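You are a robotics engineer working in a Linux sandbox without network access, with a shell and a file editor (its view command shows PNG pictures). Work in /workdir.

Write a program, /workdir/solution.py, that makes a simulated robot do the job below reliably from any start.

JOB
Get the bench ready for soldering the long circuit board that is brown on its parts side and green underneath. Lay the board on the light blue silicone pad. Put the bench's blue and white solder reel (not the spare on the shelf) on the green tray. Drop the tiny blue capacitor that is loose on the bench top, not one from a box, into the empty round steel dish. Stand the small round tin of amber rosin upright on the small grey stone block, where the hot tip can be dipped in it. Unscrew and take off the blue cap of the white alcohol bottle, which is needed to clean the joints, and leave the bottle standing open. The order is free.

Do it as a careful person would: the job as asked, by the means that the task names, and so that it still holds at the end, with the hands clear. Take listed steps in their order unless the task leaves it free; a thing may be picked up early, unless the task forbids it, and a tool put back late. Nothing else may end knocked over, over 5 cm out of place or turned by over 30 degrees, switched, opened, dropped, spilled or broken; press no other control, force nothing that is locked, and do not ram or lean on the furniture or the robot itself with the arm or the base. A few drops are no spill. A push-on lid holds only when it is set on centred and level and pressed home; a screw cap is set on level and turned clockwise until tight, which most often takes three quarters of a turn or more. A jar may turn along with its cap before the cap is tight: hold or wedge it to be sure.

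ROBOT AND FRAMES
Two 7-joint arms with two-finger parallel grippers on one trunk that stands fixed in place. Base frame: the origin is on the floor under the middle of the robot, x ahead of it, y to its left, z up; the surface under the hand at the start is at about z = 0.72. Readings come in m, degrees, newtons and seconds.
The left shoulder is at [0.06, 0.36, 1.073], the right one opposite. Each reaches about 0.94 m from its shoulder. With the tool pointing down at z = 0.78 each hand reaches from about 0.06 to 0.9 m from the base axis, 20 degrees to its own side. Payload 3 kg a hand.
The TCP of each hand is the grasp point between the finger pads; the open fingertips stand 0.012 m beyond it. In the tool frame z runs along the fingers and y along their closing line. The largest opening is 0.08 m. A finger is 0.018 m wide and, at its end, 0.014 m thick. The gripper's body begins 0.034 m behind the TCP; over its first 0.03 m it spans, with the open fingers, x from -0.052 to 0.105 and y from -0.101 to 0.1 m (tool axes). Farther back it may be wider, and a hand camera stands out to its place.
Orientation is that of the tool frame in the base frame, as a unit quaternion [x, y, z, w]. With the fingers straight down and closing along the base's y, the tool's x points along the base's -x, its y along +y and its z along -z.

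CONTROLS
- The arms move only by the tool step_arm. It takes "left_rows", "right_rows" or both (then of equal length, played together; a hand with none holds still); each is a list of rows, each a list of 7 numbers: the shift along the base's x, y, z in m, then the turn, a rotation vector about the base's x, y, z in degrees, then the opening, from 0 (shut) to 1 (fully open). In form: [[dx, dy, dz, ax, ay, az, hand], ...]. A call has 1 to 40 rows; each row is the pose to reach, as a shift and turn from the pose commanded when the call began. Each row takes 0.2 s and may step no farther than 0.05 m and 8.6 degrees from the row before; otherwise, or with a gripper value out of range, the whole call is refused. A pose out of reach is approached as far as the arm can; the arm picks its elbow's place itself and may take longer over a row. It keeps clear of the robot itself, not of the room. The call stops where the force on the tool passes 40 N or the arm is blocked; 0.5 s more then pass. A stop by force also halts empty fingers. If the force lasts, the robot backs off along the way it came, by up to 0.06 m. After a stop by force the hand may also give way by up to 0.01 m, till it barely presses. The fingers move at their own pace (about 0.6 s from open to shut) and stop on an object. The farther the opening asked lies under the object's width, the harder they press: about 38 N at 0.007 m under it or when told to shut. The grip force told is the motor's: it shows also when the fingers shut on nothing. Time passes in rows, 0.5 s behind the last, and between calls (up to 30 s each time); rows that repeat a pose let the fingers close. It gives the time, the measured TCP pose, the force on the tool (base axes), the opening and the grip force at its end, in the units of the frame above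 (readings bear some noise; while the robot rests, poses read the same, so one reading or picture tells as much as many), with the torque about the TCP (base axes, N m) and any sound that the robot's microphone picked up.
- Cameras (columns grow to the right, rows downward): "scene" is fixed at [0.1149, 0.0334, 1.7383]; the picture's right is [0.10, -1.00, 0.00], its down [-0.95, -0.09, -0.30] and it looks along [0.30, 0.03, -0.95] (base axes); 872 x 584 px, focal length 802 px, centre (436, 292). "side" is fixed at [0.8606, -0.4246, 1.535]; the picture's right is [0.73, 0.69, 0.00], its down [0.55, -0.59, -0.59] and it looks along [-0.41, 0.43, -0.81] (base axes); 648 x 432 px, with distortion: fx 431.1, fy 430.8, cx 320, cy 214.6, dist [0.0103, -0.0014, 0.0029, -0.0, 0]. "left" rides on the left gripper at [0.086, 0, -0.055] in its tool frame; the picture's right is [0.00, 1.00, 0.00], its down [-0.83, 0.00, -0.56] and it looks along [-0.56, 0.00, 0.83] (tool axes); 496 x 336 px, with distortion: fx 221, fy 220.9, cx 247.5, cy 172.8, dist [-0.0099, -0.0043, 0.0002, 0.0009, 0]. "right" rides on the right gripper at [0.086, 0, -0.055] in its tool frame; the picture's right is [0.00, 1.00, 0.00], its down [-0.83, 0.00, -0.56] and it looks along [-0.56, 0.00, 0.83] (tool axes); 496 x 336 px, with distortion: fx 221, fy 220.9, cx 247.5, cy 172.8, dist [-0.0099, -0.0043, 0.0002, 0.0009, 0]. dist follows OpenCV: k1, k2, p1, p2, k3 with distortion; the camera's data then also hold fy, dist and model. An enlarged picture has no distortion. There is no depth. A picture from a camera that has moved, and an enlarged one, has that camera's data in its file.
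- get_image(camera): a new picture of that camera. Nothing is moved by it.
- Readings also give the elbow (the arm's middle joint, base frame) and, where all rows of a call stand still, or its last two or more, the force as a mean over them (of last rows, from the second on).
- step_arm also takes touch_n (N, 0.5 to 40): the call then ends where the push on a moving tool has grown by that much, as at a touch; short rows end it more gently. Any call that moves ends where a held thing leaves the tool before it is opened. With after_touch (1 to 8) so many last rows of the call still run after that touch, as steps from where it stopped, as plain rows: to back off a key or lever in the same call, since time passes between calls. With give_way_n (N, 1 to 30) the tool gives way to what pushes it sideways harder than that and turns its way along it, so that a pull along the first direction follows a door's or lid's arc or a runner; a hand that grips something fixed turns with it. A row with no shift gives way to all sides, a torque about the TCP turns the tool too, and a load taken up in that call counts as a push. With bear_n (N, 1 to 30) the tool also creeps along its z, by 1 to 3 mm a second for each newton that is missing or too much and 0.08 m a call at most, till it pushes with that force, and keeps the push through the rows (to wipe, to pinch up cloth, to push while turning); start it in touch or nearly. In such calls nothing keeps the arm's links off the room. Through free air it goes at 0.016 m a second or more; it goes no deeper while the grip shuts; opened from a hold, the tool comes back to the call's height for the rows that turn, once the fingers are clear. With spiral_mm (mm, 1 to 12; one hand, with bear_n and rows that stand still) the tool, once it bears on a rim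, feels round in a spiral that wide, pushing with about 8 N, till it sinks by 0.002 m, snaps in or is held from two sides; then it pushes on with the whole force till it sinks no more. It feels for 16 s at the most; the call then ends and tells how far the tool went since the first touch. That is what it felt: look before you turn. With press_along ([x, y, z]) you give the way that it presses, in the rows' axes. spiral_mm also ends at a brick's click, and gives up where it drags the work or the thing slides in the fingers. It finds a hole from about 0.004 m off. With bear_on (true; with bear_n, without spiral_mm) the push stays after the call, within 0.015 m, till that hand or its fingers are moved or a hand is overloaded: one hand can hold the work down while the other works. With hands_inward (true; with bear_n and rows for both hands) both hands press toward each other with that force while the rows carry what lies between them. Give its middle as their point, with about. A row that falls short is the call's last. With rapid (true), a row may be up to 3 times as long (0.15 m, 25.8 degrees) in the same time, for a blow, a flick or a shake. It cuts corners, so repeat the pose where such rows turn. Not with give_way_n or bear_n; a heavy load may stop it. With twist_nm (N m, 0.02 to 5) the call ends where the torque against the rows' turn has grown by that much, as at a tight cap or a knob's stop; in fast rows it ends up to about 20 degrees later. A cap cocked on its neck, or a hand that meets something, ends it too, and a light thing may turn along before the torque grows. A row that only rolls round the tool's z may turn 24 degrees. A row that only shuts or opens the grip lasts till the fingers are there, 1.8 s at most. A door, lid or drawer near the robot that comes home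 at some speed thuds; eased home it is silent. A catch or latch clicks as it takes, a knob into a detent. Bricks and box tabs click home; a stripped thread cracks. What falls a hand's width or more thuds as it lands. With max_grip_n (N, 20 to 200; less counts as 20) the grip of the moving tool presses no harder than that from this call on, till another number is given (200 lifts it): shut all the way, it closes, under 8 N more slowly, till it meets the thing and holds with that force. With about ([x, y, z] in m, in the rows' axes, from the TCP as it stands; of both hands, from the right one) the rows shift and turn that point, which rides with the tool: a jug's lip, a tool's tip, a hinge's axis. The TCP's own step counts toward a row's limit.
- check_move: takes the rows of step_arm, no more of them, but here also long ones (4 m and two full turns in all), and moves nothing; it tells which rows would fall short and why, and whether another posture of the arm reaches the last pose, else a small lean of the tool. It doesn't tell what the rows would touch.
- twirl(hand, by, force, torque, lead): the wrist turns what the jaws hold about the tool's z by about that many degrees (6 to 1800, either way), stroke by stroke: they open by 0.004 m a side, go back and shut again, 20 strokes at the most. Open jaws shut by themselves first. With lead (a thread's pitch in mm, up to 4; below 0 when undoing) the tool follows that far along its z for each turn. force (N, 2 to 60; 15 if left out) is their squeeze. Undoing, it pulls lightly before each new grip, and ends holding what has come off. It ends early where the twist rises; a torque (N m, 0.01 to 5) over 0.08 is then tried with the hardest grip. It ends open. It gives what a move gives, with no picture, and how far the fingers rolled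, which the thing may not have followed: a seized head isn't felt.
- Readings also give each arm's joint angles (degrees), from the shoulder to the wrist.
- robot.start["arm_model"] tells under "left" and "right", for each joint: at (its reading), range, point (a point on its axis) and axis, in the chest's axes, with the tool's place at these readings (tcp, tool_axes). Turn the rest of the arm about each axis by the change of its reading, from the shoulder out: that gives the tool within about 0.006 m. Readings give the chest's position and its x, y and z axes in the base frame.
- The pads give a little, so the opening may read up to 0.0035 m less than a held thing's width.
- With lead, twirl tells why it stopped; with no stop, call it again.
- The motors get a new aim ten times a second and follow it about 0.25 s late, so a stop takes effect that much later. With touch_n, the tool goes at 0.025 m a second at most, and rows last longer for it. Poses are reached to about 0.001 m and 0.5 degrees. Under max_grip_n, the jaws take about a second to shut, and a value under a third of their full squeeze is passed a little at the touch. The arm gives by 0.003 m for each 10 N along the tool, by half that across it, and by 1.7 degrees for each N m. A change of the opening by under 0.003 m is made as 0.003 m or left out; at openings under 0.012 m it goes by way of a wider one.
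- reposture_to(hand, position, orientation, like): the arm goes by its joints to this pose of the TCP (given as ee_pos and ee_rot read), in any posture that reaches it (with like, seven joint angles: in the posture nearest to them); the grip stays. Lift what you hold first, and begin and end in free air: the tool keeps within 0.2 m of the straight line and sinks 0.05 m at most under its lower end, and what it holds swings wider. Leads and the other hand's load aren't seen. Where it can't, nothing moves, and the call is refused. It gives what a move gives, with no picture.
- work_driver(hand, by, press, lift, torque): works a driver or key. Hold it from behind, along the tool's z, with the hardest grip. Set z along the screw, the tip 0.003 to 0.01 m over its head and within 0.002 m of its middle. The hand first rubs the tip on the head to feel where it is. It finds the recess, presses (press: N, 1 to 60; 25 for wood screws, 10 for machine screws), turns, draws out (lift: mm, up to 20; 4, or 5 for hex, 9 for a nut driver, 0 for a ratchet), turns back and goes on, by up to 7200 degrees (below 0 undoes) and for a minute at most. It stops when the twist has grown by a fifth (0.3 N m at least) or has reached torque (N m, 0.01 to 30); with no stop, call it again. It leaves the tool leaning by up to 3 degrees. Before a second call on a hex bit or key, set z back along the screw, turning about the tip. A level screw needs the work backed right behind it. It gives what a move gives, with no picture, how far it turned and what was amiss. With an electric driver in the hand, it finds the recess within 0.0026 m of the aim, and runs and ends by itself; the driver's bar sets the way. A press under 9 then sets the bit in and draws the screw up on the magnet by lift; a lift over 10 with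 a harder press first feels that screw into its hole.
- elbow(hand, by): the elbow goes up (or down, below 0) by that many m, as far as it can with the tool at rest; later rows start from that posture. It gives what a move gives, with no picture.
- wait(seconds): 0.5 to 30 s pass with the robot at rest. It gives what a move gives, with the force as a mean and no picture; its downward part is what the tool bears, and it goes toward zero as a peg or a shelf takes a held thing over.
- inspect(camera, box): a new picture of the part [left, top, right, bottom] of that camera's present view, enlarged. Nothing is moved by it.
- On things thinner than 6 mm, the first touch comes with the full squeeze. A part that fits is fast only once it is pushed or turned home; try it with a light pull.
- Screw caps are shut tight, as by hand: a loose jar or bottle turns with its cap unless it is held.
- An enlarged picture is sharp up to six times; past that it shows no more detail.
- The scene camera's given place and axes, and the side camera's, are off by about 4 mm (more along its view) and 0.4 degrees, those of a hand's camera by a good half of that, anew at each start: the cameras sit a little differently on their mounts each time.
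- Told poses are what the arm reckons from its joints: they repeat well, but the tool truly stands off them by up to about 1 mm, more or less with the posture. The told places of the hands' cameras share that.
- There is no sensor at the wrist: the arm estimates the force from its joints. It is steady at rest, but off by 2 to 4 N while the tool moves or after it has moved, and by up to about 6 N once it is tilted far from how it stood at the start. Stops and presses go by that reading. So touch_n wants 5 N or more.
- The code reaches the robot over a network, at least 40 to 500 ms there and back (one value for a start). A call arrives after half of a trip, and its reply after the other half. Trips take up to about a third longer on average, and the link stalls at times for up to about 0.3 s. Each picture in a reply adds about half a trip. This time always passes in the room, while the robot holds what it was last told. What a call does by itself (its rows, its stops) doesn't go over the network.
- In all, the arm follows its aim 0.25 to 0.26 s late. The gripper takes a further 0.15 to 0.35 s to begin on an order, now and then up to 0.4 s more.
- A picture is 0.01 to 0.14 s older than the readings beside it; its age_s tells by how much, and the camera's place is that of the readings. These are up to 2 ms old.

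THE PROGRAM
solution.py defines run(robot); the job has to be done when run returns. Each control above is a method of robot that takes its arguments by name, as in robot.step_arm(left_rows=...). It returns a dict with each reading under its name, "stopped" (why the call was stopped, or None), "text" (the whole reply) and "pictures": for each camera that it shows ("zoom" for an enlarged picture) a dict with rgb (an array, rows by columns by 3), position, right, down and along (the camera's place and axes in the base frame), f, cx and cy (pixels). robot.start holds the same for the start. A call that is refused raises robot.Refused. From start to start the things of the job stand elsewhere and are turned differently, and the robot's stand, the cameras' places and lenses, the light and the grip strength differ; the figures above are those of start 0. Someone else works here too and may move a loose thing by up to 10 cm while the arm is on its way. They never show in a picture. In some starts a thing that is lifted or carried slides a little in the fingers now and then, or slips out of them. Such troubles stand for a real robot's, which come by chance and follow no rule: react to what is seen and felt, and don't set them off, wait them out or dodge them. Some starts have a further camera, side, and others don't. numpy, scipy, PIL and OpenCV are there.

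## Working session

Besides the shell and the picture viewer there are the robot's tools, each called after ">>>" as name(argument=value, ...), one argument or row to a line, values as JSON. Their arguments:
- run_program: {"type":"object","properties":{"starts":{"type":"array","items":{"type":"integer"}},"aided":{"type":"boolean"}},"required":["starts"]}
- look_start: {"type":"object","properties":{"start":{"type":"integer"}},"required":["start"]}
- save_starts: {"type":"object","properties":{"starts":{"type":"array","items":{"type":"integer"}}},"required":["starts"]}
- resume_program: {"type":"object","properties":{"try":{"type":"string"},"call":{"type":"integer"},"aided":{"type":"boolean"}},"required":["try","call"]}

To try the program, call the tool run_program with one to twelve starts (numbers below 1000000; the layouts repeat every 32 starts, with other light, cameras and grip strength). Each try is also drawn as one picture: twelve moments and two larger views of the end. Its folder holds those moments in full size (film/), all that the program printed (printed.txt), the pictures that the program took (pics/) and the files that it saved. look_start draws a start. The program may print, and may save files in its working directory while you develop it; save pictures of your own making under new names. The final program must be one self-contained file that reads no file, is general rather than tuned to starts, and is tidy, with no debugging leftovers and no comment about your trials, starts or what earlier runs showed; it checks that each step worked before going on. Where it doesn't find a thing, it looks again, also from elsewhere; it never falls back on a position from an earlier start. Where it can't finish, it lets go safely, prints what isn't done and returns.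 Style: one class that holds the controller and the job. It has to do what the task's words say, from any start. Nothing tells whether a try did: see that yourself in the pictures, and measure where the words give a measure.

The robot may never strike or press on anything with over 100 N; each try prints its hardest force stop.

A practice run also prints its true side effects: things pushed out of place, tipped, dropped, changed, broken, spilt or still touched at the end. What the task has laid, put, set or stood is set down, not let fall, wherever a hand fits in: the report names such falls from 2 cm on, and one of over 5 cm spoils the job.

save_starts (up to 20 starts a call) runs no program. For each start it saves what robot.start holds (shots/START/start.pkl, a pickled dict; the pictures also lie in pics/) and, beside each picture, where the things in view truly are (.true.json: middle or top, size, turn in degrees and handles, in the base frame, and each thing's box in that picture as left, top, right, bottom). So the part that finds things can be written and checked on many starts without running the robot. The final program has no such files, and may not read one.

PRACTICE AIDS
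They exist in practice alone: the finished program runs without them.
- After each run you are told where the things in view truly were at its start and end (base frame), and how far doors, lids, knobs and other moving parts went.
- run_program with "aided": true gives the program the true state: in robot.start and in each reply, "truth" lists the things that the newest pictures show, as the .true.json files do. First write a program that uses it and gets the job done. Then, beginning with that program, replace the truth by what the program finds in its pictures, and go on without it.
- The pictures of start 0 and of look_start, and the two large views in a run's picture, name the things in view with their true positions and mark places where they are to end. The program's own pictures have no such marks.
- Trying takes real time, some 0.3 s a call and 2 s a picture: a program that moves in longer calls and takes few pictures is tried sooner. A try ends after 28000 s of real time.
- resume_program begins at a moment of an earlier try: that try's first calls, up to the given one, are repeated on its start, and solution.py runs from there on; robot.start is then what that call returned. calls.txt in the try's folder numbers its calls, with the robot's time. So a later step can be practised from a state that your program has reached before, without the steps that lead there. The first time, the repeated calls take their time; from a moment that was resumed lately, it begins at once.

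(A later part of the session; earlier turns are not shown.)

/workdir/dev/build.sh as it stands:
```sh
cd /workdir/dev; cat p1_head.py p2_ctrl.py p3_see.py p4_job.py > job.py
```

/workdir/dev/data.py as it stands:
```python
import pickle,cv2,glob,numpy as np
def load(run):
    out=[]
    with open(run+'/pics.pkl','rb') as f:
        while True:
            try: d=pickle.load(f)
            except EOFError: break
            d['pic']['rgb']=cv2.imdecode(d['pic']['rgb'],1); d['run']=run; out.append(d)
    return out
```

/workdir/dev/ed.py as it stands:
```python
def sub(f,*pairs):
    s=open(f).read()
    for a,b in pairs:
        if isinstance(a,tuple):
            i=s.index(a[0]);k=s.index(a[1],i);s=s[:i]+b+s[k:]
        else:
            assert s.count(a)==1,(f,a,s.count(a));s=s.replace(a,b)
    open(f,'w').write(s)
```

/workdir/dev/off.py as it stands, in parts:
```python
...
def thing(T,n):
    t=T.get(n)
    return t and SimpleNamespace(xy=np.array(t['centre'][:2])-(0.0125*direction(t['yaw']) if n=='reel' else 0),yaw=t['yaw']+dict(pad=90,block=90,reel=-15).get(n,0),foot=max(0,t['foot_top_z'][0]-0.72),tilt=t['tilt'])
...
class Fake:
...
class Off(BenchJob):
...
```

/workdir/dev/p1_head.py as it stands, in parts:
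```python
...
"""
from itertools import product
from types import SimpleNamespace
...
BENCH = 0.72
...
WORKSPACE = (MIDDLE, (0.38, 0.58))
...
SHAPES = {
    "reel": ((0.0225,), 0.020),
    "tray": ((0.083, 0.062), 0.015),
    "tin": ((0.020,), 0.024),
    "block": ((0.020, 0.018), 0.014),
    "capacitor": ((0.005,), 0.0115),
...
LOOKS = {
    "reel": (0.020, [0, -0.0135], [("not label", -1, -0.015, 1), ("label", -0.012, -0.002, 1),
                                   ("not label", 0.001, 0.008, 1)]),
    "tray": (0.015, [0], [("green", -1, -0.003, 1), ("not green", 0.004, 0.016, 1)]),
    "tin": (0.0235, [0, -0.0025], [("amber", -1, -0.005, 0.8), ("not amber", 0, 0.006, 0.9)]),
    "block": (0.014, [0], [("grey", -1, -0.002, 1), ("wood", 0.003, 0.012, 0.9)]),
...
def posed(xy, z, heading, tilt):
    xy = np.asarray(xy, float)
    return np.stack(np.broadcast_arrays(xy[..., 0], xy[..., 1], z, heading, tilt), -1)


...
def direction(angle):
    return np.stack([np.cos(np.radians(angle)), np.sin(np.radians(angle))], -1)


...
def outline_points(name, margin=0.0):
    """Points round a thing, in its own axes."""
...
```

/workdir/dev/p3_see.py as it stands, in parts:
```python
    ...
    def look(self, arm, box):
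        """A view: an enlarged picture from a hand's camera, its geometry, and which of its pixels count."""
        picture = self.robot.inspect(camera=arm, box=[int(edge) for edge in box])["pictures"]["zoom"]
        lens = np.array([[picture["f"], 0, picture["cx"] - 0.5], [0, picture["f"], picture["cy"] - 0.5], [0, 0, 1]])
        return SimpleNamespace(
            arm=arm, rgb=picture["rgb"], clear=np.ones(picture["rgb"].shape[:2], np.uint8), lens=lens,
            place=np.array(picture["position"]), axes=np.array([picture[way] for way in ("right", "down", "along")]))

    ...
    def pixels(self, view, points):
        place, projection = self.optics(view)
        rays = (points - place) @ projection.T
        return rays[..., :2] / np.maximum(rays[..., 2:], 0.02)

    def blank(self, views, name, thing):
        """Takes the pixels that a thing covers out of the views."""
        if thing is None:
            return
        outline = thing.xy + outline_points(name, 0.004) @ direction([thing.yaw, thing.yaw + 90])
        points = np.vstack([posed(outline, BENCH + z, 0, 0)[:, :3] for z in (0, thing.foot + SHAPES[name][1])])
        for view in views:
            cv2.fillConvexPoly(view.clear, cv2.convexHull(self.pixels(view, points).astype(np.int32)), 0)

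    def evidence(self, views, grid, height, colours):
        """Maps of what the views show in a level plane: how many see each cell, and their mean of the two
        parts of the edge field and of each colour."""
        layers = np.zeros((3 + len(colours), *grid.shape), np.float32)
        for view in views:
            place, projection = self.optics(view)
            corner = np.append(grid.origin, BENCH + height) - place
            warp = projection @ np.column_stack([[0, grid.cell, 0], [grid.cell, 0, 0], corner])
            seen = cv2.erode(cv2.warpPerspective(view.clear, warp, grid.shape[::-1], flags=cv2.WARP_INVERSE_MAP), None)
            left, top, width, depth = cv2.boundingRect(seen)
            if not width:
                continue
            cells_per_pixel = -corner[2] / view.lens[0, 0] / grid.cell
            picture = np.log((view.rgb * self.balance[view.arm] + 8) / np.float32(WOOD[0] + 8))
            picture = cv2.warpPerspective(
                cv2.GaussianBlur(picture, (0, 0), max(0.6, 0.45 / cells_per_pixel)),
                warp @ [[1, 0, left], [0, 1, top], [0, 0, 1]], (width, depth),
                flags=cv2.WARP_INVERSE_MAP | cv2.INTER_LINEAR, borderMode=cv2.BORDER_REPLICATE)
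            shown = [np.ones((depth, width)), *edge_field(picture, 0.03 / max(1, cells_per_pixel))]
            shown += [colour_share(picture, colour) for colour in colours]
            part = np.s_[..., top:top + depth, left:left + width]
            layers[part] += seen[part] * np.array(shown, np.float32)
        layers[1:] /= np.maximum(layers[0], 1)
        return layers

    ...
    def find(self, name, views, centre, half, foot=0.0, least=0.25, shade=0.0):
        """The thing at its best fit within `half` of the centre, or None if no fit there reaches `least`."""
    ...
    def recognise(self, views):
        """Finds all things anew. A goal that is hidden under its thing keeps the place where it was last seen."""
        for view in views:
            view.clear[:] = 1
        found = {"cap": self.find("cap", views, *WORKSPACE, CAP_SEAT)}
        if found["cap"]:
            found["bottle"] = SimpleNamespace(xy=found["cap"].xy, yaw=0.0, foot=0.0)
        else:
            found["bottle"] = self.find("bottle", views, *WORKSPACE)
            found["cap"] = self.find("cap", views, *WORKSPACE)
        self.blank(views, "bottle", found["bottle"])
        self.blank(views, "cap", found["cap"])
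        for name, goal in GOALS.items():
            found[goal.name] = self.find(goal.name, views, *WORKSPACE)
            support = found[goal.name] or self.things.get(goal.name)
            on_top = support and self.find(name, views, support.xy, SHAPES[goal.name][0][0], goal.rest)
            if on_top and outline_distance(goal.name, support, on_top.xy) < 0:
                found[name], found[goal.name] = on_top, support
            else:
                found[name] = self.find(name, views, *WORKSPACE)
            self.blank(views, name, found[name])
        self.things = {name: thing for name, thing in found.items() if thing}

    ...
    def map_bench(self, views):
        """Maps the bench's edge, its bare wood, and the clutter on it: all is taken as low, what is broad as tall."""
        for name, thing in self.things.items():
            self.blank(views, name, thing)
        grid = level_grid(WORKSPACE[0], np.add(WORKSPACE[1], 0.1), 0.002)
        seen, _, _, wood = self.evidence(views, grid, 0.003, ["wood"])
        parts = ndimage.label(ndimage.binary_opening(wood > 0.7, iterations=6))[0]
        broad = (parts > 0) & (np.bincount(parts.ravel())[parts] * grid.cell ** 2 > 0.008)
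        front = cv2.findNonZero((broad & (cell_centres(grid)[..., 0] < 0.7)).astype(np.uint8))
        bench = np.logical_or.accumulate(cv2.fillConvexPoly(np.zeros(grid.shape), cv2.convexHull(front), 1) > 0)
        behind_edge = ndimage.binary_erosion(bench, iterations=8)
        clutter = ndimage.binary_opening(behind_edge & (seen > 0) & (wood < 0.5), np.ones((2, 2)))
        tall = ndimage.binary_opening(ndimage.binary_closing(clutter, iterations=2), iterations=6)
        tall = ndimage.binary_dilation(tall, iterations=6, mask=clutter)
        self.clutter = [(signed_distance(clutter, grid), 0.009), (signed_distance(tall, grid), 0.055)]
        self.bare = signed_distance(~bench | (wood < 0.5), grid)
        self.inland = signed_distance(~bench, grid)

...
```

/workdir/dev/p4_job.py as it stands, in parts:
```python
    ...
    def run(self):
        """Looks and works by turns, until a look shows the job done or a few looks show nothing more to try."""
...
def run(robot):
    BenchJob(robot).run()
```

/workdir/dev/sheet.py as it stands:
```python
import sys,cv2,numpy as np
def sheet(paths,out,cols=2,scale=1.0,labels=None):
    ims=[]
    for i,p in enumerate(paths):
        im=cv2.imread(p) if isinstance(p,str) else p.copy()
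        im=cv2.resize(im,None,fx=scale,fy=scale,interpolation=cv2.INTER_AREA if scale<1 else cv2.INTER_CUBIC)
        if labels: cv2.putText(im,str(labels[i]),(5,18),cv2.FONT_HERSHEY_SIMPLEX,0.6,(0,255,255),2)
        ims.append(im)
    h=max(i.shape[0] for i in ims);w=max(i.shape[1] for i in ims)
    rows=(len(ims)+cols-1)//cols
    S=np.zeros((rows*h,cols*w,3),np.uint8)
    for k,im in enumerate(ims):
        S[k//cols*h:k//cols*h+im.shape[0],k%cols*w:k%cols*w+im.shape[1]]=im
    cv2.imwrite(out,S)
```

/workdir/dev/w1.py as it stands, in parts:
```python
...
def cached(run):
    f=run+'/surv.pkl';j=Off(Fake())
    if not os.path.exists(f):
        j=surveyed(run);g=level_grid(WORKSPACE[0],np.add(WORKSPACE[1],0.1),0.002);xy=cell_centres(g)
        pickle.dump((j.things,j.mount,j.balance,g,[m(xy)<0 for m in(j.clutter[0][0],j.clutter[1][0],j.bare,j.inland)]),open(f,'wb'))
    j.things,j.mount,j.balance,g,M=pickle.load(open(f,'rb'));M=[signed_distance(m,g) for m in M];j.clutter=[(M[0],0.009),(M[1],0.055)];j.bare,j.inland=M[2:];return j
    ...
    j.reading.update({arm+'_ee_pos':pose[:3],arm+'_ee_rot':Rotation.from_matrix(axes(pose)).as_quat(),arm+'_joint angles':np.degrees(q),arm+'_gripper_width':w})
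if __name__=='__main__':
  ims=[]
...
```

>>> run_program(
  starts=[118,102,110,117],
  aided=true,
)

```text
start 118: the program ran to its end; ended at 240 s after 117 calls; force stops 0; side effects: rosin tin tipped; picture: runs/012_start118/film.png
truly, at the start (base frame, m): green control board middle [0.399, 0.111, 0.728], turned -137.0 degrees; blue silicone heat pad middle [0.406, -0.22, 0.724], turned -80.0 degrees; solder reel middle [0.476, -0.121, 0.73], turned -87.0 degrees; green tray top [0.449, -0.339, 0.722], turned 1.0 degrees; new blue capacitor middle [0.444, 0.005, 0.726], turned 144.0 degrees; steel dish middle [0.504, 0.305, 0.736], turned -15.0 degrees; rosin tin middle [0.687, -0.165, 0.732], turned -18.0 degrees; grey abrasive block middle [0.771, -0.269, 0.727], turned 0.0 degrees; alcohol bottle middle [0.523, -0.014, 0.781], turned -154.0 degrees; alcohol bottle cap middle [0.523, -0.014, 0.838], turned -154.0 degrees; gun trigger middle [0.71, 0.143, 0.746], slid to -0.0 (shut 0.0, open 0.005); red test probe middle [0.664, 0.241, 0.725], turned -98.0 degrees; black test probe middle [0.645, 0.261, 0.725], turned -105.0 degrees; soldering gun middle [0.721, 0.131, 0.746], turned 80.0 degrees; green tray middle [0.449, -0.339, 0.727], turned 1.0 degrees; soldering gun cord middle [0.679, -0.372, 0.725]
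truly, at the end (base frame, m): green control board middle [0.46, -0.209, 0.735], turned -169.0 degrees; blue silicone heat pad middle [0.404, -0.214, 0.724], turned -75.0 degrees; solder reel middle [0.446, -0.286, 0.745], turned -110.0 degrees; green tray top [0.449, -0.351, 0.722], turned 0.0 degrees; new blue capacitor middle [0.445, 0.005, 0.725], turned 105.0 degrees; steel dish middle [0.504, 0.305, 0.736], turned -15.0 degrees; rosin tin middle [0.688, -0.163, 0.74], turned -90.0 degrees; grey abrasive block middle [0.771, -0.269, 0.727], turned 0.0 degrees; alcohol bottle middle [0.523, -0.014, 0.781], turned -154.0 degrees; alcohol bottle cap middle [0.523, -0.014, 0.838], turned -154.0 degrees; bulged capacitor middle [0.424, -0.21, 0.738], turned -169.0 degrees; green tray middle [0.449, -0.351, 0.727], turned 0.0 degrees
truly, parts that move: gun trigger slides from 0 (shut) to 5 (open) mm: -0 at the start, -0 to -0 on the way, -0 at the end; right crocodile clip turns from 0 (shut) to 24 (open) degrees: -0 at the start, -0 to -0 on the way, -0 at the end; right clip arm turns from 0 (shut) to 60 (open) degrees: -0 at the start, -0 to -0 on the way, -0 at the end; tweezers leg turns from 0 (shut) to 3 (open) degrees: -0 at the start, -0 to -0 on the way, -0 at the end
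26 survey capacitor 0.41
STAGED at call 92
117 survey capacitor 0.36 MISSING tin
board [0.46, -0.209, 0.735] -169.0 5
reel [0.446, -0.286, 0.745] -110.0 29
tin [0.688, -0.163, 0.74] -90.0 90
capacitor [0.445, 0.005, 0.725] 105.0 90

start 102: the program ran to its end; ended at 215 s after 113 calls; force stops 0; side effects: rosin tin tipped; picture: runs/012_start102/film.png
truly, at the start (base frame, m): green control board middle [0.441, 0.184, 0.728], turned -146.0 degrees; blue silicone heat pad middle [0.353, 0.046, 0.724], turned 113.0 degrees; solder reel middle [0.374, -0.103, 0.73], turned -149.0 degrees; green tray top [0.447, -0.279, 0.722], turned 3.0 degrees; new blue capacitor middle [0.54, 0.444, 0.726], turned -82.0 degrees; steel dish middle [0.367, 0.388, 0.736], turned -95.0 degrees; rosin tin middle [0.481, -0.149, 0.732], turned -65.0 degrees; grey abrasive block middle [0.685, -0.292, 0.727], turned -77.0 degrees; alcohol bottle middle [0.497, 0.007, 0.781], turned -174.0 degrees; alcohol bottle cap middle [0.497, 0.007, 0.838], turned -174.0 degrees; black test probe middle [0.622, 0.327, 0.725], turned -103.0 degrees; red test probe middle [0.641, 0.307, 0.725], turned -96.0 degrees; green tray middle [0.447, -0.279, 0.727], turned 3.0 degrees; gun trigger middle [0.691, 0.211, 0.746], slid to -0.0 (shut 0.0, open 0.005); bulged capacitor middle [0.408, 0.169, 0.728], turned -146.0 degrees; soldering gun middle [0.702, 0.2, 0.746], turned 82.0 degrees
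truly, at the end (base frame, m): green control board middle [0.404, 0.067, 0.735], turned -157.0 degrees; blue silicone heat pad middle [0.353, 0.046, 0.724], turned 113.0 degrees; solder reel middle [0.372, -0.1, 0.73], turned -157.0 degrees; green tray top [0.447, -0.279, 0.722], turned 3.0 degrees; new blue capacitor middle [0.544, 0.444, 0.725], turned -6.0 degrees; steel dish middle [0.367, 0.388, 0.736], turned -95.0 degrees; rosin tin middle [0.483, -0.151, 0.74], turned -44.0 degrees; grey abrasive block middle [0.685, -0.292, 0.727], turned -77.0 degrees; alcohol bottle middle [0.497, 0.007, 0.781], turned -174.0 degrees; alcohol bottle cap middle [0.497, 0.007, 0.838], turned -174.0 degrees; black test probe middle [0.622, 0.327, 0.725], turned -103.0 degrees; red test probe middle [0.641, 0.307, 0.725], turned -96.0 degrees; gun trigger middle [0.691, 0.211, 0.746], slid to -0.0 (shut 0.0, open 0.005)
truly, parts that move: gun trigger slides from 0 (shut) to 5 (open) mm: -0 at the start, -0 to -0 on the way, -0 at the end; right crocodile clip turns from 0 (shut) to 24 (open) degrees: -0 at the start, -0 to -0 on the way, -0 at the end; right clip arm turns from 0 (shut) to 60 (open) degrees: -0 at the start, -0 to -0 on the way, -0 at the end; long-nose pliers handle turns from 0 (shut) to 38 (open) degrees: -0 at the start, -0 to -0 on the way, -0 at the end; small pliers handle turns from 0 (shut) to 38 (open) degrees: -0 at the start, -0 to -0 on the way, -0 at the end
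26 survey
no pick reel
STAGED at call 88
113 survey capacitor 0.31 MISSING tin
board [0.404, 0.067, 0.735] -157.0 5
reel [0.372, -0.1, 0.73] -157.0 0
tin [0.483, -0.151, 0.74] -44.0 90
capacitor [0.544, 0.444, 0.725] -6.0 90

start 110: the program ran to its end; ended at 188 s after 108 calls; force stops 0; side effects: rosin tin tipped; picture: runs/012_start110/film.png
truly, at the start (base frame, m): green control board middle [0.355, 0.331, 0.728], turned 96.0 degrees; blue silicone heat pad middle [0.459, -0.055, 0.724], turned -72.0 degrees; solder reel middle [0.479, 0.054, 0.73], turned 66.0 degrees; green tray top [0.467, -0.299, 0.722], turned 4.0 degrees; new blue capacitor middle [0.452, 0.362, 0.726], turned -58.0 degrees; steel dish middle [0.508, 0.2, 0.736], turned -178.0 degrees; rosin tin middle [0.66, -0.161, 0.732], turned 7.0 degrees; grey abrasive block middle [0.757, -0.231, 0.727], turned -74.0 degrees; alcohol bottle middle [0.375, 0.025, 0.781], turned -169.0 degrees; black test probe middle [0.632, 0.309, 0.725], turned -102.0 degrees; red test probe middle [0.652, 0.29, 0.725], turned -95.0 degrees; gun trigger middle [0.703, 0.195, 0.746], slid to -0.0 (shut 0.0, open 0.005); alcohol bottle cap middle [0.375, 0.025, 0.838], turned -169.0 degrees; soldering gun cord middle [0.698, -0.321, 0.725]; soldering gun middle [0.715, 0.184, 0.746], turned 83.0 degrees; bulged capacitor middle [0.357, 0.368, 0.728], turned 96.0 degrees
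truly, at the end (base frame, m): green control board middle [0.511, -0.037, 0.735], turned 1.0 degrees; blue silicone heat pad middle [0.459, -0.055, 0.724], turned -72.0 degrees; solder reel middle [0.479, 0.054, 0.73], turned 66.0 degrees; green tray top [0.467, -0.299, 0.722], turned 4.0 degrees; new blue capacitor middle [0.447, 0.353, 0.725], turned 54.0 degrees; steel dish middle [0.508, 0.2, 0.736], turned -178.0 degrees; rosin tin middle [0.659, -0.155, 0.74], turned 89.0 degrees; grey abrasive block middle [0.757, -0.231, 0.727], turned -74.0 degrees; alcohol bottle middle [0.375, 0.025, 0.781], turned -169.0 degrees; alcohol bottle cap middle [0.375, 0.025, 0.838], turned -169.0 degrees; black test probe middle [0.632, 0.309, 0.725], turned -102.0 degrees; red test probe middle [0.652, 0.29, 0.725], turned -95.0 degrees; gun trigger middle [0.703, 0.195, 0.746], slid to -0.0 (shut 0.0, open 0.005)
truly, parts that move: gun trigger slides from 0 (shut) to 5 (open) mm: -0 at the start, -0 to -0 on the way, -0 at the end; right crocodile clip turns from 0 (shut) to 24 (open) degrees: -0 at the start, -0 to -0 on the way, -0 at the end; right clip arm turns from 0 (shut) to 60 (open) degrees: -0 at the start, -0 to -0 on the way, -0 at the end; long-nose pliers handle turns from 0 (shut) to 38 (open) degrees: -0 at the start, -0 to -0 on the way, -0 at the end
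26 survey
no pick reel
STAGED at call 83
108 survey MISSING tin capacitor
board [0.511, -0.037, 0.735] 1.0 5
reel [0.479, 0.054, 0.73] 66.0 0
tin [0.659, -0.155, 0.74] 89.0 90
capacitor [0.447, 0.353, 0.725] 54.0 90

start 117: the program ran to its end; ended at 212 s after 112 calls; force stops 1, the hardest at 40 N; side effects: rosin tin tipped; picture: runs/012_start117/film.png
truly, at the start (base frame, m): green control board middle [0.378, 0.169, 0.728], turned 81.0 degrees; blue silicone heat pad middle [0.416, -0.037, 0.724], turned 159.0 degrees; solder reel middle [0.522, -0.162, 0.73], turned 101.0 degrees; green tray top [0.433, -0.333, 0.722], turned -1.0 degrees; new blue capacitor middle [0.455, 0.285, 0.726], turned -135.0 degrees; steel dish middle [0.566, 0.343, 0.736], turned -95.0 degrees; rosin tin middle [0.665, -0.349, 0.732], turned 54.0 degrees; grey abrasive block middle [0.559, -0.34, 0.727], turned -134.0 degrees; alcohol bottle middle [0.36, -0.22, 0.781], turned 48.0 degrees; alcohol bottle cap middle [0.36, -0.22, 0.838], turned 48.0 degrees; green tray middle [0.433, -0.333, 0.727], turned -1.0 degrees; soldering gun cord middle [0.661, -0.374, 0.725]; gun trigger middle [0.709, 0.14, 0.746], slid to -0.0 (shut 0.0, open 0.005); soldering gun middle [0.72, 0.128, 0.746], turned 78.0 degrees; red test probe middle [0.665, 0.24, 0.725], turned -100.0 degrees; black test probe middle [0.648, 0.26, 0.725], turned -107.0 degrees
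truly, at the end (base frame, m): green control board middle [0.438, 0.012, 0.735], turned 100.0 degrees; blue silicone heat pad middle [0.416, -0.037, 0.724], turned 159.0 degrees; solder reel middle [0.512, -0.161, 0.73], turned 94.0 degrees; green tray top [0.433, -0.333, 0.722], turned -1.0 degrees; new blue capacitor middle [0.455, 0.287, 0.725], turned 167.0 degrees; steel dish middle [0.566, 0.343, 0.736], turned -95.0 degrees; rosin tin middle [0.659, -0.344, 0.74], turned 119.0 degrees; grey abrasive block middle [0.559, -0.34, 0.727], turned -134.0 degrees; alcohol bottle middle [0.36, -0.22, 0.781], turned 48.0 degrees; black test probe middle [0.648, 0.26, 0.725], turned -107.0 degrees; red test probe middle [0.665, 0.24, 0.725], turned -100.0 degrees
truly, parts that move: gun trigger slides from 0 (shut) to 5 (open) mm: -0 at the start, -0 to -0 on the way, -0 at the end; right crocodile clip turns from 0 (shut) to 24 (open) degrees: -0 at the start, -0 to -0 on the way, -0 at the end; right clip arm turns from 0 (shut) to 60 (open) degrees: -0 at the start, -0 to -0 on the way, -0 at the end; red socket switch turns from -12 (shut) to 12 (open) degrees: 12 at the start, 12 to 12 on the way, 12 at the end
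26 survey
no pick reel
STAGED at call 87
112 survey MISSING tin capacitor
board [0.438, 0.012, 0.735] 100.0 5
reel [0.512, -0.161, 0.73] 94.0 0
tin [0.659, -0.344, 0.74] 119.0 90
capacitor [0.455, 0.287, 0.725] 167.0 90
```

```bash
cd /workdir; for s in 102 110 117; do dev/lg runs/012_start$s 230 | sed 's/ q [-0-9 ]*/ /; s/; the commanded pose.*//'| awk '/tumbled capac/{f=1} /sight board/{f=0} f' | grep -v inspect | sed -n '3,13p'; echo; done; grep -h "SURVEY" runs/012*/log.txt;  cd dev; python3 - <<'E'
from off import *
from sheet import sheet
ims=[];lab=[]
j=Off(Fake())
for s in (118,102,110,117):
    D=load('../runs/012_start%d'%s)
    for d in D:
        if d['tag'].startswith('tumbled'): ims.append(d['pic']['rgb'][40:290,123:373,::-1]);lab.append('%d %d'%(s,d['n']))
    if s==118:
      for n in('tin','reel','capacitor'):
        k=0
        for d in D:
            p=d['pic'];v=np.array(D[-1]['T'][n]['centre'])-p['position'];w=v@p['along'];u=p['cx']+p['f']*(v@p['right'])/w;r=p['cy']+p['f']*(v@p['down'])/w
            if d['tag']=='survey1' and 20<u<476 and 20<r<310 and k<4: k+=1;ims.append(cv2.resize(cv2.getRectSubPix(p['rgb'][...,::-1].copy(),(70,70),(u,r)),(250,250),interpolation=cv2.INTER_CUBIC));lab.append(n)
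sheet(ims,'../view/b.png',7,0.85,lab)
E
```

```text
66 137 repo l 0 [0.3944,-0.1365,1.0002] F [1.1,0.7,0.3] w 0.0598 0 
67 139 l 6 [0.3939,-0.1356,0.855] F [0.8,-2.2,0.6] w 0.0598 0 
68 142 l 6 [0.3936,-0.1358,0.8056] F [-0.3,-0.5,2.8] w 0.0598 0 
## CONFIRM reel True 0.90/1.0 moved 0.9
70 145 l 7 [0.3842,-0.1005,0.7588] F [1.0,-1.0,2.1] w 0.0598 0 
## CONFIRM reel True 0.74/2.8 moved 3.0
72 149 l 16 [0.3844,-0.1002,0.738] F [0.1,0.1,1.5] w 0.0598 0 TOUCH row 13
      * solder reel [0.372,-0.103,0.734] -150.0 25
73 150 l 6 [0.3846,-0.1009,0.7369] F [0.1,-0.7,1.3] w 0.0598 0 TOUCH row 3 
74 152 l 5 [0.3846,-0.1008,0.7363] F [-0.4,-2.0,1.0] w 0.0598 0 TOUCH row 3 
      * solder reel [0.37,-0.1,0.734] -153.0 23

66 120 repo l 0 [0.4376,0.064,1.0] F [2.5,0.1,2.4] w 0.0595 0 
67 122 l 6 [0.4381,0.0646,0.8548] F [1.6,0.8,3.0] w 0.0595 0 
68 124 l 6 [0.4385,0.0641,0.8192] F [1.4,1.2,5.4] w 0.0595 0 TOUCH row 5 
69 127 l 6 [0.4381,0.0649,1.0004] F [3.7,0.6,2.8] w 0.0595 0 
70 130 repo l 0 [0.3298,0.6,1.0998] F [2.9,2.0,1.8] w 0.0595 0 
71 135 repo r 0 [0.3531,0.3316,0.9998] F [1.9,-1.5,0.6] w 0.0555 0 
72 136 r 6 [0.3537,0.3307,0.8555] F [0.8,0.0,0.4] w 0.0625 0 
73 139 r 5 [0.3537,0.3309,0.8169] F [1.2,-2.2,1.5] w 0.0625 0 

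66 133 repo l 0 [0.3297,0.6006,1.0997] F [0.3,0.2,0.0] w 0.0237 0 
67 136 repo r 0 [0.5652,-0.1739,1.0002] F [1.0,-1.2,1.5] w 0.0546 0 
68 138 r 6 [0.5656,-0.1747,0.8547] F [1.2,-0.4,2.7] w 0.0596 0 
69 141 r 6 [0.5653,-0.1745,0.8061] F [1.0,0.3,2.5] w 0.0596 0 
## CONFIRM reel True 0.92/1.3 moved 2.1
71 145 r 8 [0.5276,-0.1743,0.7591] F [1.1,-0.4,2.5] w 0.0596 0 
## CONFIRM reel True 0.64/3.9 moved 2.8
73 149 r 17 [0.5287,-0.1742,0.7366] F [0.8,-0.8,2.7] w 0.0596 0 
      * solder reel [0.518,-0.164,0.737] 106.0 39
74 150 r 5 [0.5285,-0.1738,0.7361] F [1.1,-1.3,2.8] w 0.0596 0 
      * solder reel [0.512,-0.167,0.734] 97.0 23

## SURVEY cap^ 0.78/0.5 bott 0.00/0.5 pad 0.92/0.6 boar 0.60/1.0 tray 0.75/1.9 reel 0.83/1.3 bloc 0.90/1.8 tin 0.74/1.6 dish 0.77/1.4 capa 0.58/1.5
## SURVEY cap^ 0.78/0.9 bott 0.00/0.9 pad 0.56/0.6 boar 0.49/1.5 tray 0.75/0.5 reel 0.88/1.7 bloc 0.90/1.8 dish 0.83/1.4 capa 0.31/1.0
## SURVEY cap^ 0.80/0.6 bott 0.00/0.6 pad 0.92/0.9 boar 0.71/1.7 tray 0.77/1.1 reel 0.79/1.8 bloc 0.87/0.5 tin 0.77/1.1 dish 0.75/1.3 capa 0.75/2.1
## SURVEY cap^ 0.74/0.0 bott 0.00/0.0 pad 0.53/0.9 boar 0.57/0.7 tray 0.76/1.1 reel 0.86/1.5 bloc 0.85/0.9 dish 0.72/0.0
## SURVEY cap^ 0.83/0.0 bott 0.00/0.0 pad 0.91/1.3 boar 0.63/0.4 tray 0.76/0.5 reel 0.94/0.9 bloc 0.89/0.7 tin 0.81/0.2 dish 0.73/1.8 capa 0.65/1.1
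## SURVEY cap^ 0.83/0.0 bott 0.00/0.0 pad 0.49/2.1 boar 0.61/0.9 tray 0.76/0.5 reel 0.92/1.2 bloc 0.89/0.6 dish 0.70/0.7
## SURVEY cap^ 0.77/0.3 bott 0.00/0.3 pad 0.93/1.9 boar 0.69/1.3 tray 0.77/2.4 reel 0.89/1.2 bloc 0.91/0.7 tin 0.81/0.9 dish 0.81/0.3 capa 0.41/1.6
## SURVEY cap^ 0.80/0.9 bott 0.00/0.9 pad 0.56/0.9 boar 0.59/0.8 tray 0.64/2.4 reel 0.60/1.4 bloc 0.90/1.3 dish 0.77/0.3 capa 0.36/1.4
```

View /workdir/view/b.png

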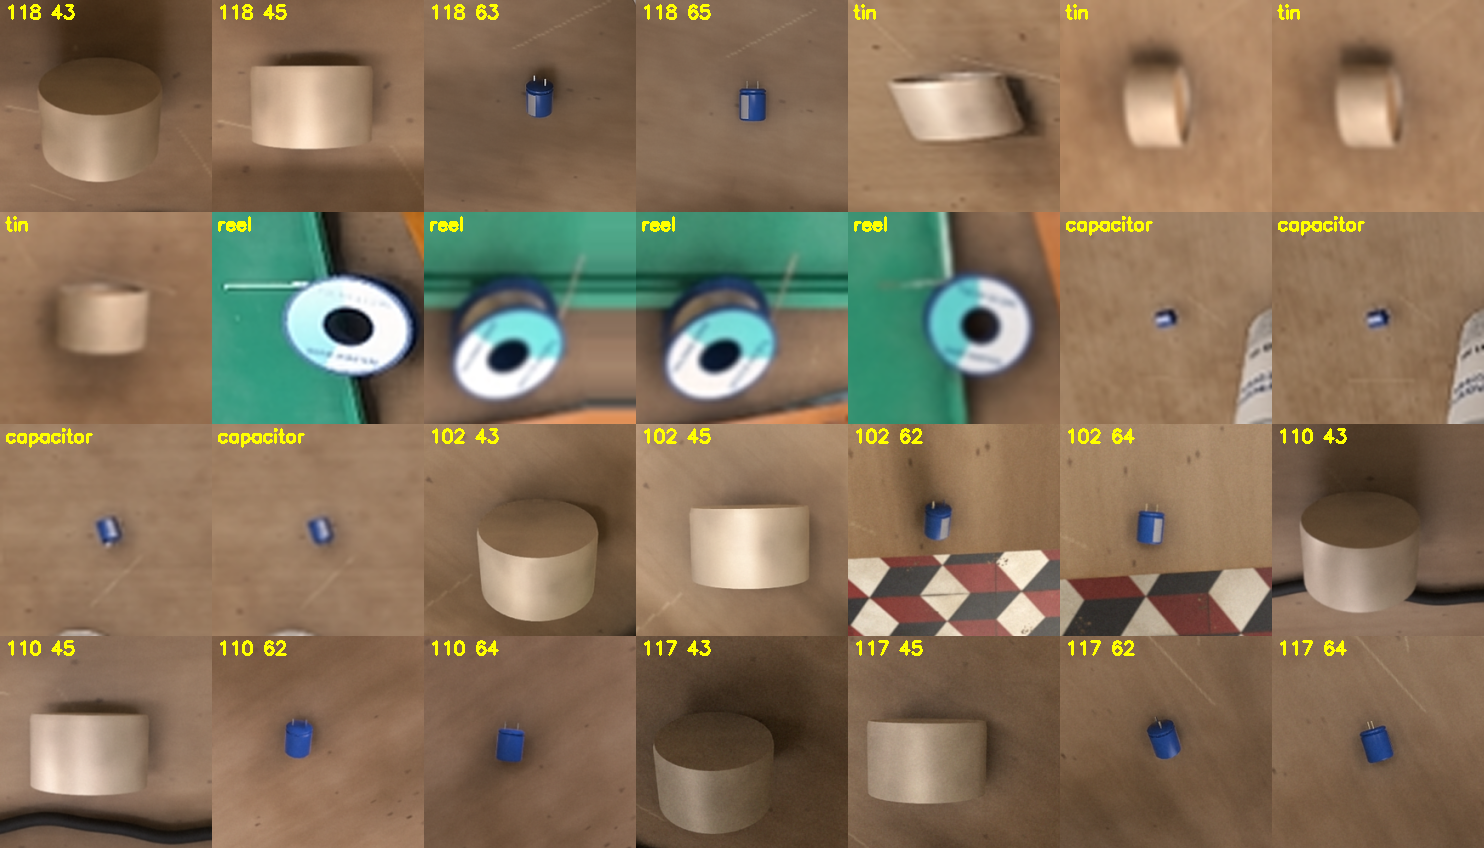

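```bash
cd /workdir/dev && python3 - <<'E'
from ed import sub
sub('p3_see.py',
(("    def blank(","    def evidence("),'''    def without(self, views, name, thing):
        """The views with the pixels that a thing covers left out."""
        if thing is None:
            return views
        outline = thing.xy + outline_points(name, 0.004) @ direction([thing.yaw, thing.yaw + 90])
        points = np.vstack([posed(outline, BENCH + z, 0, 0)[:, :3] for z in (0, thing.foot + SHAPES[name][1])])
        views = [copy(view) for view in views]
        for view in views:
            hull = cv2.convexHull(self.pixels(view, points).astype(np.int32))
            view.clear = cv2.fillConvexPoly(view.clear.copy(), hull, 0)
        return views

'''),
("""        for view in views:
            view.clear[:] = 1
""",""),
("""        self.blank(views, "bottle", found["bottle"])
        self.blank(views, "cap", found["cap"])
""","""        for name, thing in found.items():
            views = self.without(views, name, thing)
"""),
("self.blank(views, name, found[name])","views = self.without(views, name, found[name])"),
("self.blank(views, name, thing)","views = self.without(views, name, thing)"))
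sub('p1_head.py',("from itertools","from copy import copy\nfrom itertools"))
E
sh build.sh; rm -f ../runs/*/surv.pkl
cat > sv.py <<'E'
"""all surveys of a run as views, with truth"""
from w1 import *
def views(j,D):
    out=[]
    for d in D: j.robot.q=[d];out.append(j.look(d['cam'],[0]*4))
    return out
def surveys(run):
    j=cached(run);D=load(run)
    for tag in sorted({d['tag'] for d in D if d['tag'].startswith('survey')}):
        S=[d for d in D if d['tag']==tag];yield j,tag,views(j,S),S[-1]['T']
def hide(j,V,T,names):
    for n in names: V=j.without(V,n,thing(T,n))
    return V
E
cat > o2.py <<'E'
from sv import *
from multiprocessing import Pool
A=LOOKS['capacitor']
L=[A,(0.0115,[0],[("silver",-1,-0.0015,1),("navy",-0.001,0.002,0.12),("ground",0.005,0.012,0.8)]),(0.0055,[0.0005],[("navy or silver",-1,-0.0005,0.9),("navy",-1,0.001,0.35),("ground",0.005,0.012,0.8)])]
def go(run):
  out=[]
  for j,tag,V,T in surveys(run):
    c=thing(T,'capacitor');V=hide(j,V,T,['bottle','cap','board','reel','tin']);o=[]
    if tag!='survey0' and c.foot<0.003 and T['capacitor']['tilt']<20 or any('^' in x for x in out): continue
    foot=0.005*(c.foot>0.003)
    for l in L:
        LOOKS['capacitor']=l
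        a=j.find('capacitor',V,c.xy,0.01,foot,least=0.02);b=j.find('capacitor',hide(j,V,T,['capacitor']),*WORKSPACE,least=0.02)
        o.append('%.2f/%.1f vs %.2f@%.2f,%.2f'%(a.fit,1000*np.linalg.norm(a.xy-c.xy),b.fit,*b.xy) if a and b else '-')
    LOOKS['capacitor']=A
    out.append(' | '.join([run[-3:]+' '+tag[-1]+(' ^' if foot else ' L' if T['capacitor']['tilt']>20 else '  '),*o]))
  return '\n'.join(out)
if __name__=='__main__':
    with Pool(2) as p:
        for r in p.imap(go,sorted(glob.glob('../runs/01[012]*'))): print(r,flush=True)
E
OMP_NUM_THREADS=1 python3 o2.py
```

```text
102 0   | 0.54/2.0 vs 0.21@0.75,-0.36 | 0.70/2.0 vs 0.25@0.75,-0.36 | 0.41/4.5 vs 0.49@0.75,-0.37
102 1 ^ | 0.53/2.2 vs 0.20@0.75,-0.36 | 0.54/2.2 vs 0.24@0.75,-0.36 | 0.48/0.0 vs 0.50@0.75,-0.37
108 0   | 0.79/1.0 vs 0.14@0.65,-0.47 | 0.81/1.0 vs 0.17@0.65,-0.47 | 0.48/1.1 vs 0.49@0.65,-0.47
108 1 ^ | 0.55/1.0 vs 0.16@0.69,-0.23 | 0.56/1.0 vs 0.19@0.65,-0.47 | 0.60/0.5 vs 0.46@0.65,-0.47
113 0   | 0.80/1.6 vs 0.17@0.79,-0.35 | 0.81/1.6 vs 0.21@0.79,-0.35 | 0.41/0.5 vs 0.50@0.79,-0.36
113 1 ^ | 0.49/1.1 vs 0.18@0.79,-0.35 | 0.50/1.1 vs 0.21@0.79,-0.35 | 0.38/0.0 vs 0.48@0.79,-0.36
rt5 0   | 0.80/1.6 vs 0.14@0.77,-0.42 | 0.82/1.8 vs 0.16@0.77,-0.42 | 0.42/0.0 vs 0.46@0.79,-0.30
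rt5 2 ^ | 0.68/2.0 vs 0.17@0.86,0.56 | 0.69/2.0 vs 0.21@0.86,0.56 | 0.45/3.5 vs 0.45@0.79,-0.30
106 0   | 0.79/0.7 vs 0.16@0.48,-0.16 | 0.80/0.7 vs 0.19@0.48,-0.16 | 0.45/0.5 vs 0.49@0.77,-0.39
106 3 ^ | 0.50/0.7 vs 0.16@0.76,0.00 | 0.60/0.7 vs 0.19@0.46,-0.12 | 0.66/1.1 vs 0.49@0.77,-0.39
110 0   | 0.85/1.4 vs 0.20@0.77,-0.38 | 0.86/1.4 vs 0.25@0.77,-0.38 | 0.43/0.7 vs 0.51@0.77,-0.38
110 1 ^ | 0.46/0.7 vs 0.24@0.43,-0.09 | 0.46/0.7 vs 0.30@0.43,-0.09 | 0.31/0.7 vs 0.47@0.77,-0.38
112 0   | 0.90/0.5 vs 0.11@0.71,-0.42 | 0.91/0.5 vs 0.14@0.71,-0.42 | 0.66/0.7 vs 0.47@0.71,-0.42
112 3 ^ | 0.49/1.5 vs 0.20@0.71,-0.42 | 0.50/1.5 vs 0.25@0.71,-0.42 | 0.56/1.5 vs 0.48@0.71,-0.42
114 0   | 0.59/1.6 vs 0.17@0.42,-0.18 | 0.59/1.6 vs 0.21@0.42,-0.18 | 0.30/0.7 vs 0.49@0.77,-0.37
114 5 ^ | 0.53/1.1 vs 0.17@0.42,-0.18 | 0.53/1.1 vs 0.20@0.77,-0.36 | 0.55/1.6 vs 0.50@0.77,-0.37
115 0   | 0.73/0.5 vs 0.19@0.80,-0.45 | 0.75/0.5 vs 0.21@0.80,-0.45 | 0.58/1.4 vs 0.49@0.82,-0.33
115 2 ^ | 0.49/2.5 vs 0.22@0.42,-0.05 | 0.52/2.5 vs 0.26@0.42,-0.05 | 0.68/0.7 vs 0.48@0.82,-0.33
116 0   | 0.35/0.5 vs 0.18@0.58,-0.16 | 0.36/0.5 vs 0.21@0.58,-0.16 | 0.18/1.1 vs 0.41@0.95,-0.35
116 1 ^ | 0.49/1.1 vs 0.15@0.95,-0.35 | 0.50/1.1 vs 0.18@0.95,-0.35 | 0.34/1.1 vs 0.39@0.95,-0.35
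117 0   | 0.72/0.5 vs 0.18@0.73,-0.44 | 0.72/0.5 vs 0.21@0.73,-0.44 | 0.66/1.1 vs 0.50@0.73,-0.44
117 1 ^ | 0.58/0.5 vs 0.18@0.73,-0.44 | 0.59/0.5 vs 0.22@0.73,-0.44 | 0.71/1.0 vs 0.47@0.73,-0.44
118 0   | 0.47/1.6 vs 0.23@0.75,-0.43 | 0.47/1.6 vs 0.28@0.75,-0.43 | 0.31/1.8 vs 0.48@0.75,-0.44
118 1 ^ | 0.56/2.1 vs 0.22@0.75,-0.43 | 0.56/2.1 vs 0.27@0.75,-0.43 | 0.75/0.7 vs 0.48@0.75,-0.44
119 0   | 0.83/0.5 vs 0.17@0.78,-0.44 | 0.84/0.5 vs 0.21@0.78,-0.44 | 0.44/1.0 vs 0.49@0.78,-0.44
119 2 ^ | 0.60/1.1 vs 0.18@0.44,-0.10 | 0.61/1.1 vs 0.22@0.44,-0.10 | 0.59/0.5 vs 0.47@0.78,-0.44
120 0   | 0.40/1.0 vs 0.16@0.76,-0.40 | 0.48/1.0 vs 0.19@0.76,-0.40 | 0.36/1.6 vs 0.47@0.76,-0.40
120 2 ^ | 0.60/1.8 vs 0.19@0.76,-0.40 | 0.60/1.8 vs 0.23@0.76,-0.40 | 0.72/0.7 vs 0.49@0.76,-0.40
102 0   | 0.56/1.6 vs 0.20@0.75,-0.36 | 0.72/1.6 vs 0.24@0.75,-0.36 | 0.39/4.5 vs 0.50@0.75,-0.37
102 1 L | 0.32/0.7 vs 0.20@0.75,-0.36 | 0.40/0.7 vs 0.24@0.75,-0.36 | 0.42/3.5 vs 0.51@0.75,-0.37
110 0   | 0.83/1.6 vs 0.19@0.77,-0.38 | 0.84/1.6 vs 0.23@0.77,-0.38 | 0.43/1.1 vs 0.50@0.77,-0.38
110 1 L | 0.13/1.1 vs 0.19@0.77,-0.38 | 0.13/1.1 vs 0.24@0.77,-0.38 | 0.75/1.4 vs 0.47@0.77,-0.38
117 0   | 0.72/0.5 vs 0.18@0.73,-0.44 | 0.73/0.5 vs 0.23@0.73,-0.44 | 0.65/1.1 vs 0.47@0.73,-0.44
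117 1 L | 0.15/2.1 vs 0.17@0.73,-0.44 | 0.15/2.1 vs 0.21@0.73,-0.44 | 0.60/1.4 vs 0.49@0.73,-0.44
118 0   | 0.43/1.6 vs 0.24@0.75,-0.43 | 0.44/1.8 vs 0.29@0.75,-0.43 | 0.30/1.4 vs 0.51@0.75,-0.44
118 1 L | 0.36/1.8 vs 0.22@0.75,-0.43 | 0.37/1.8 vs 0.27@0.75,-0.43 | 0.49/1.6 vs 0.48@0.75,-0.44
```

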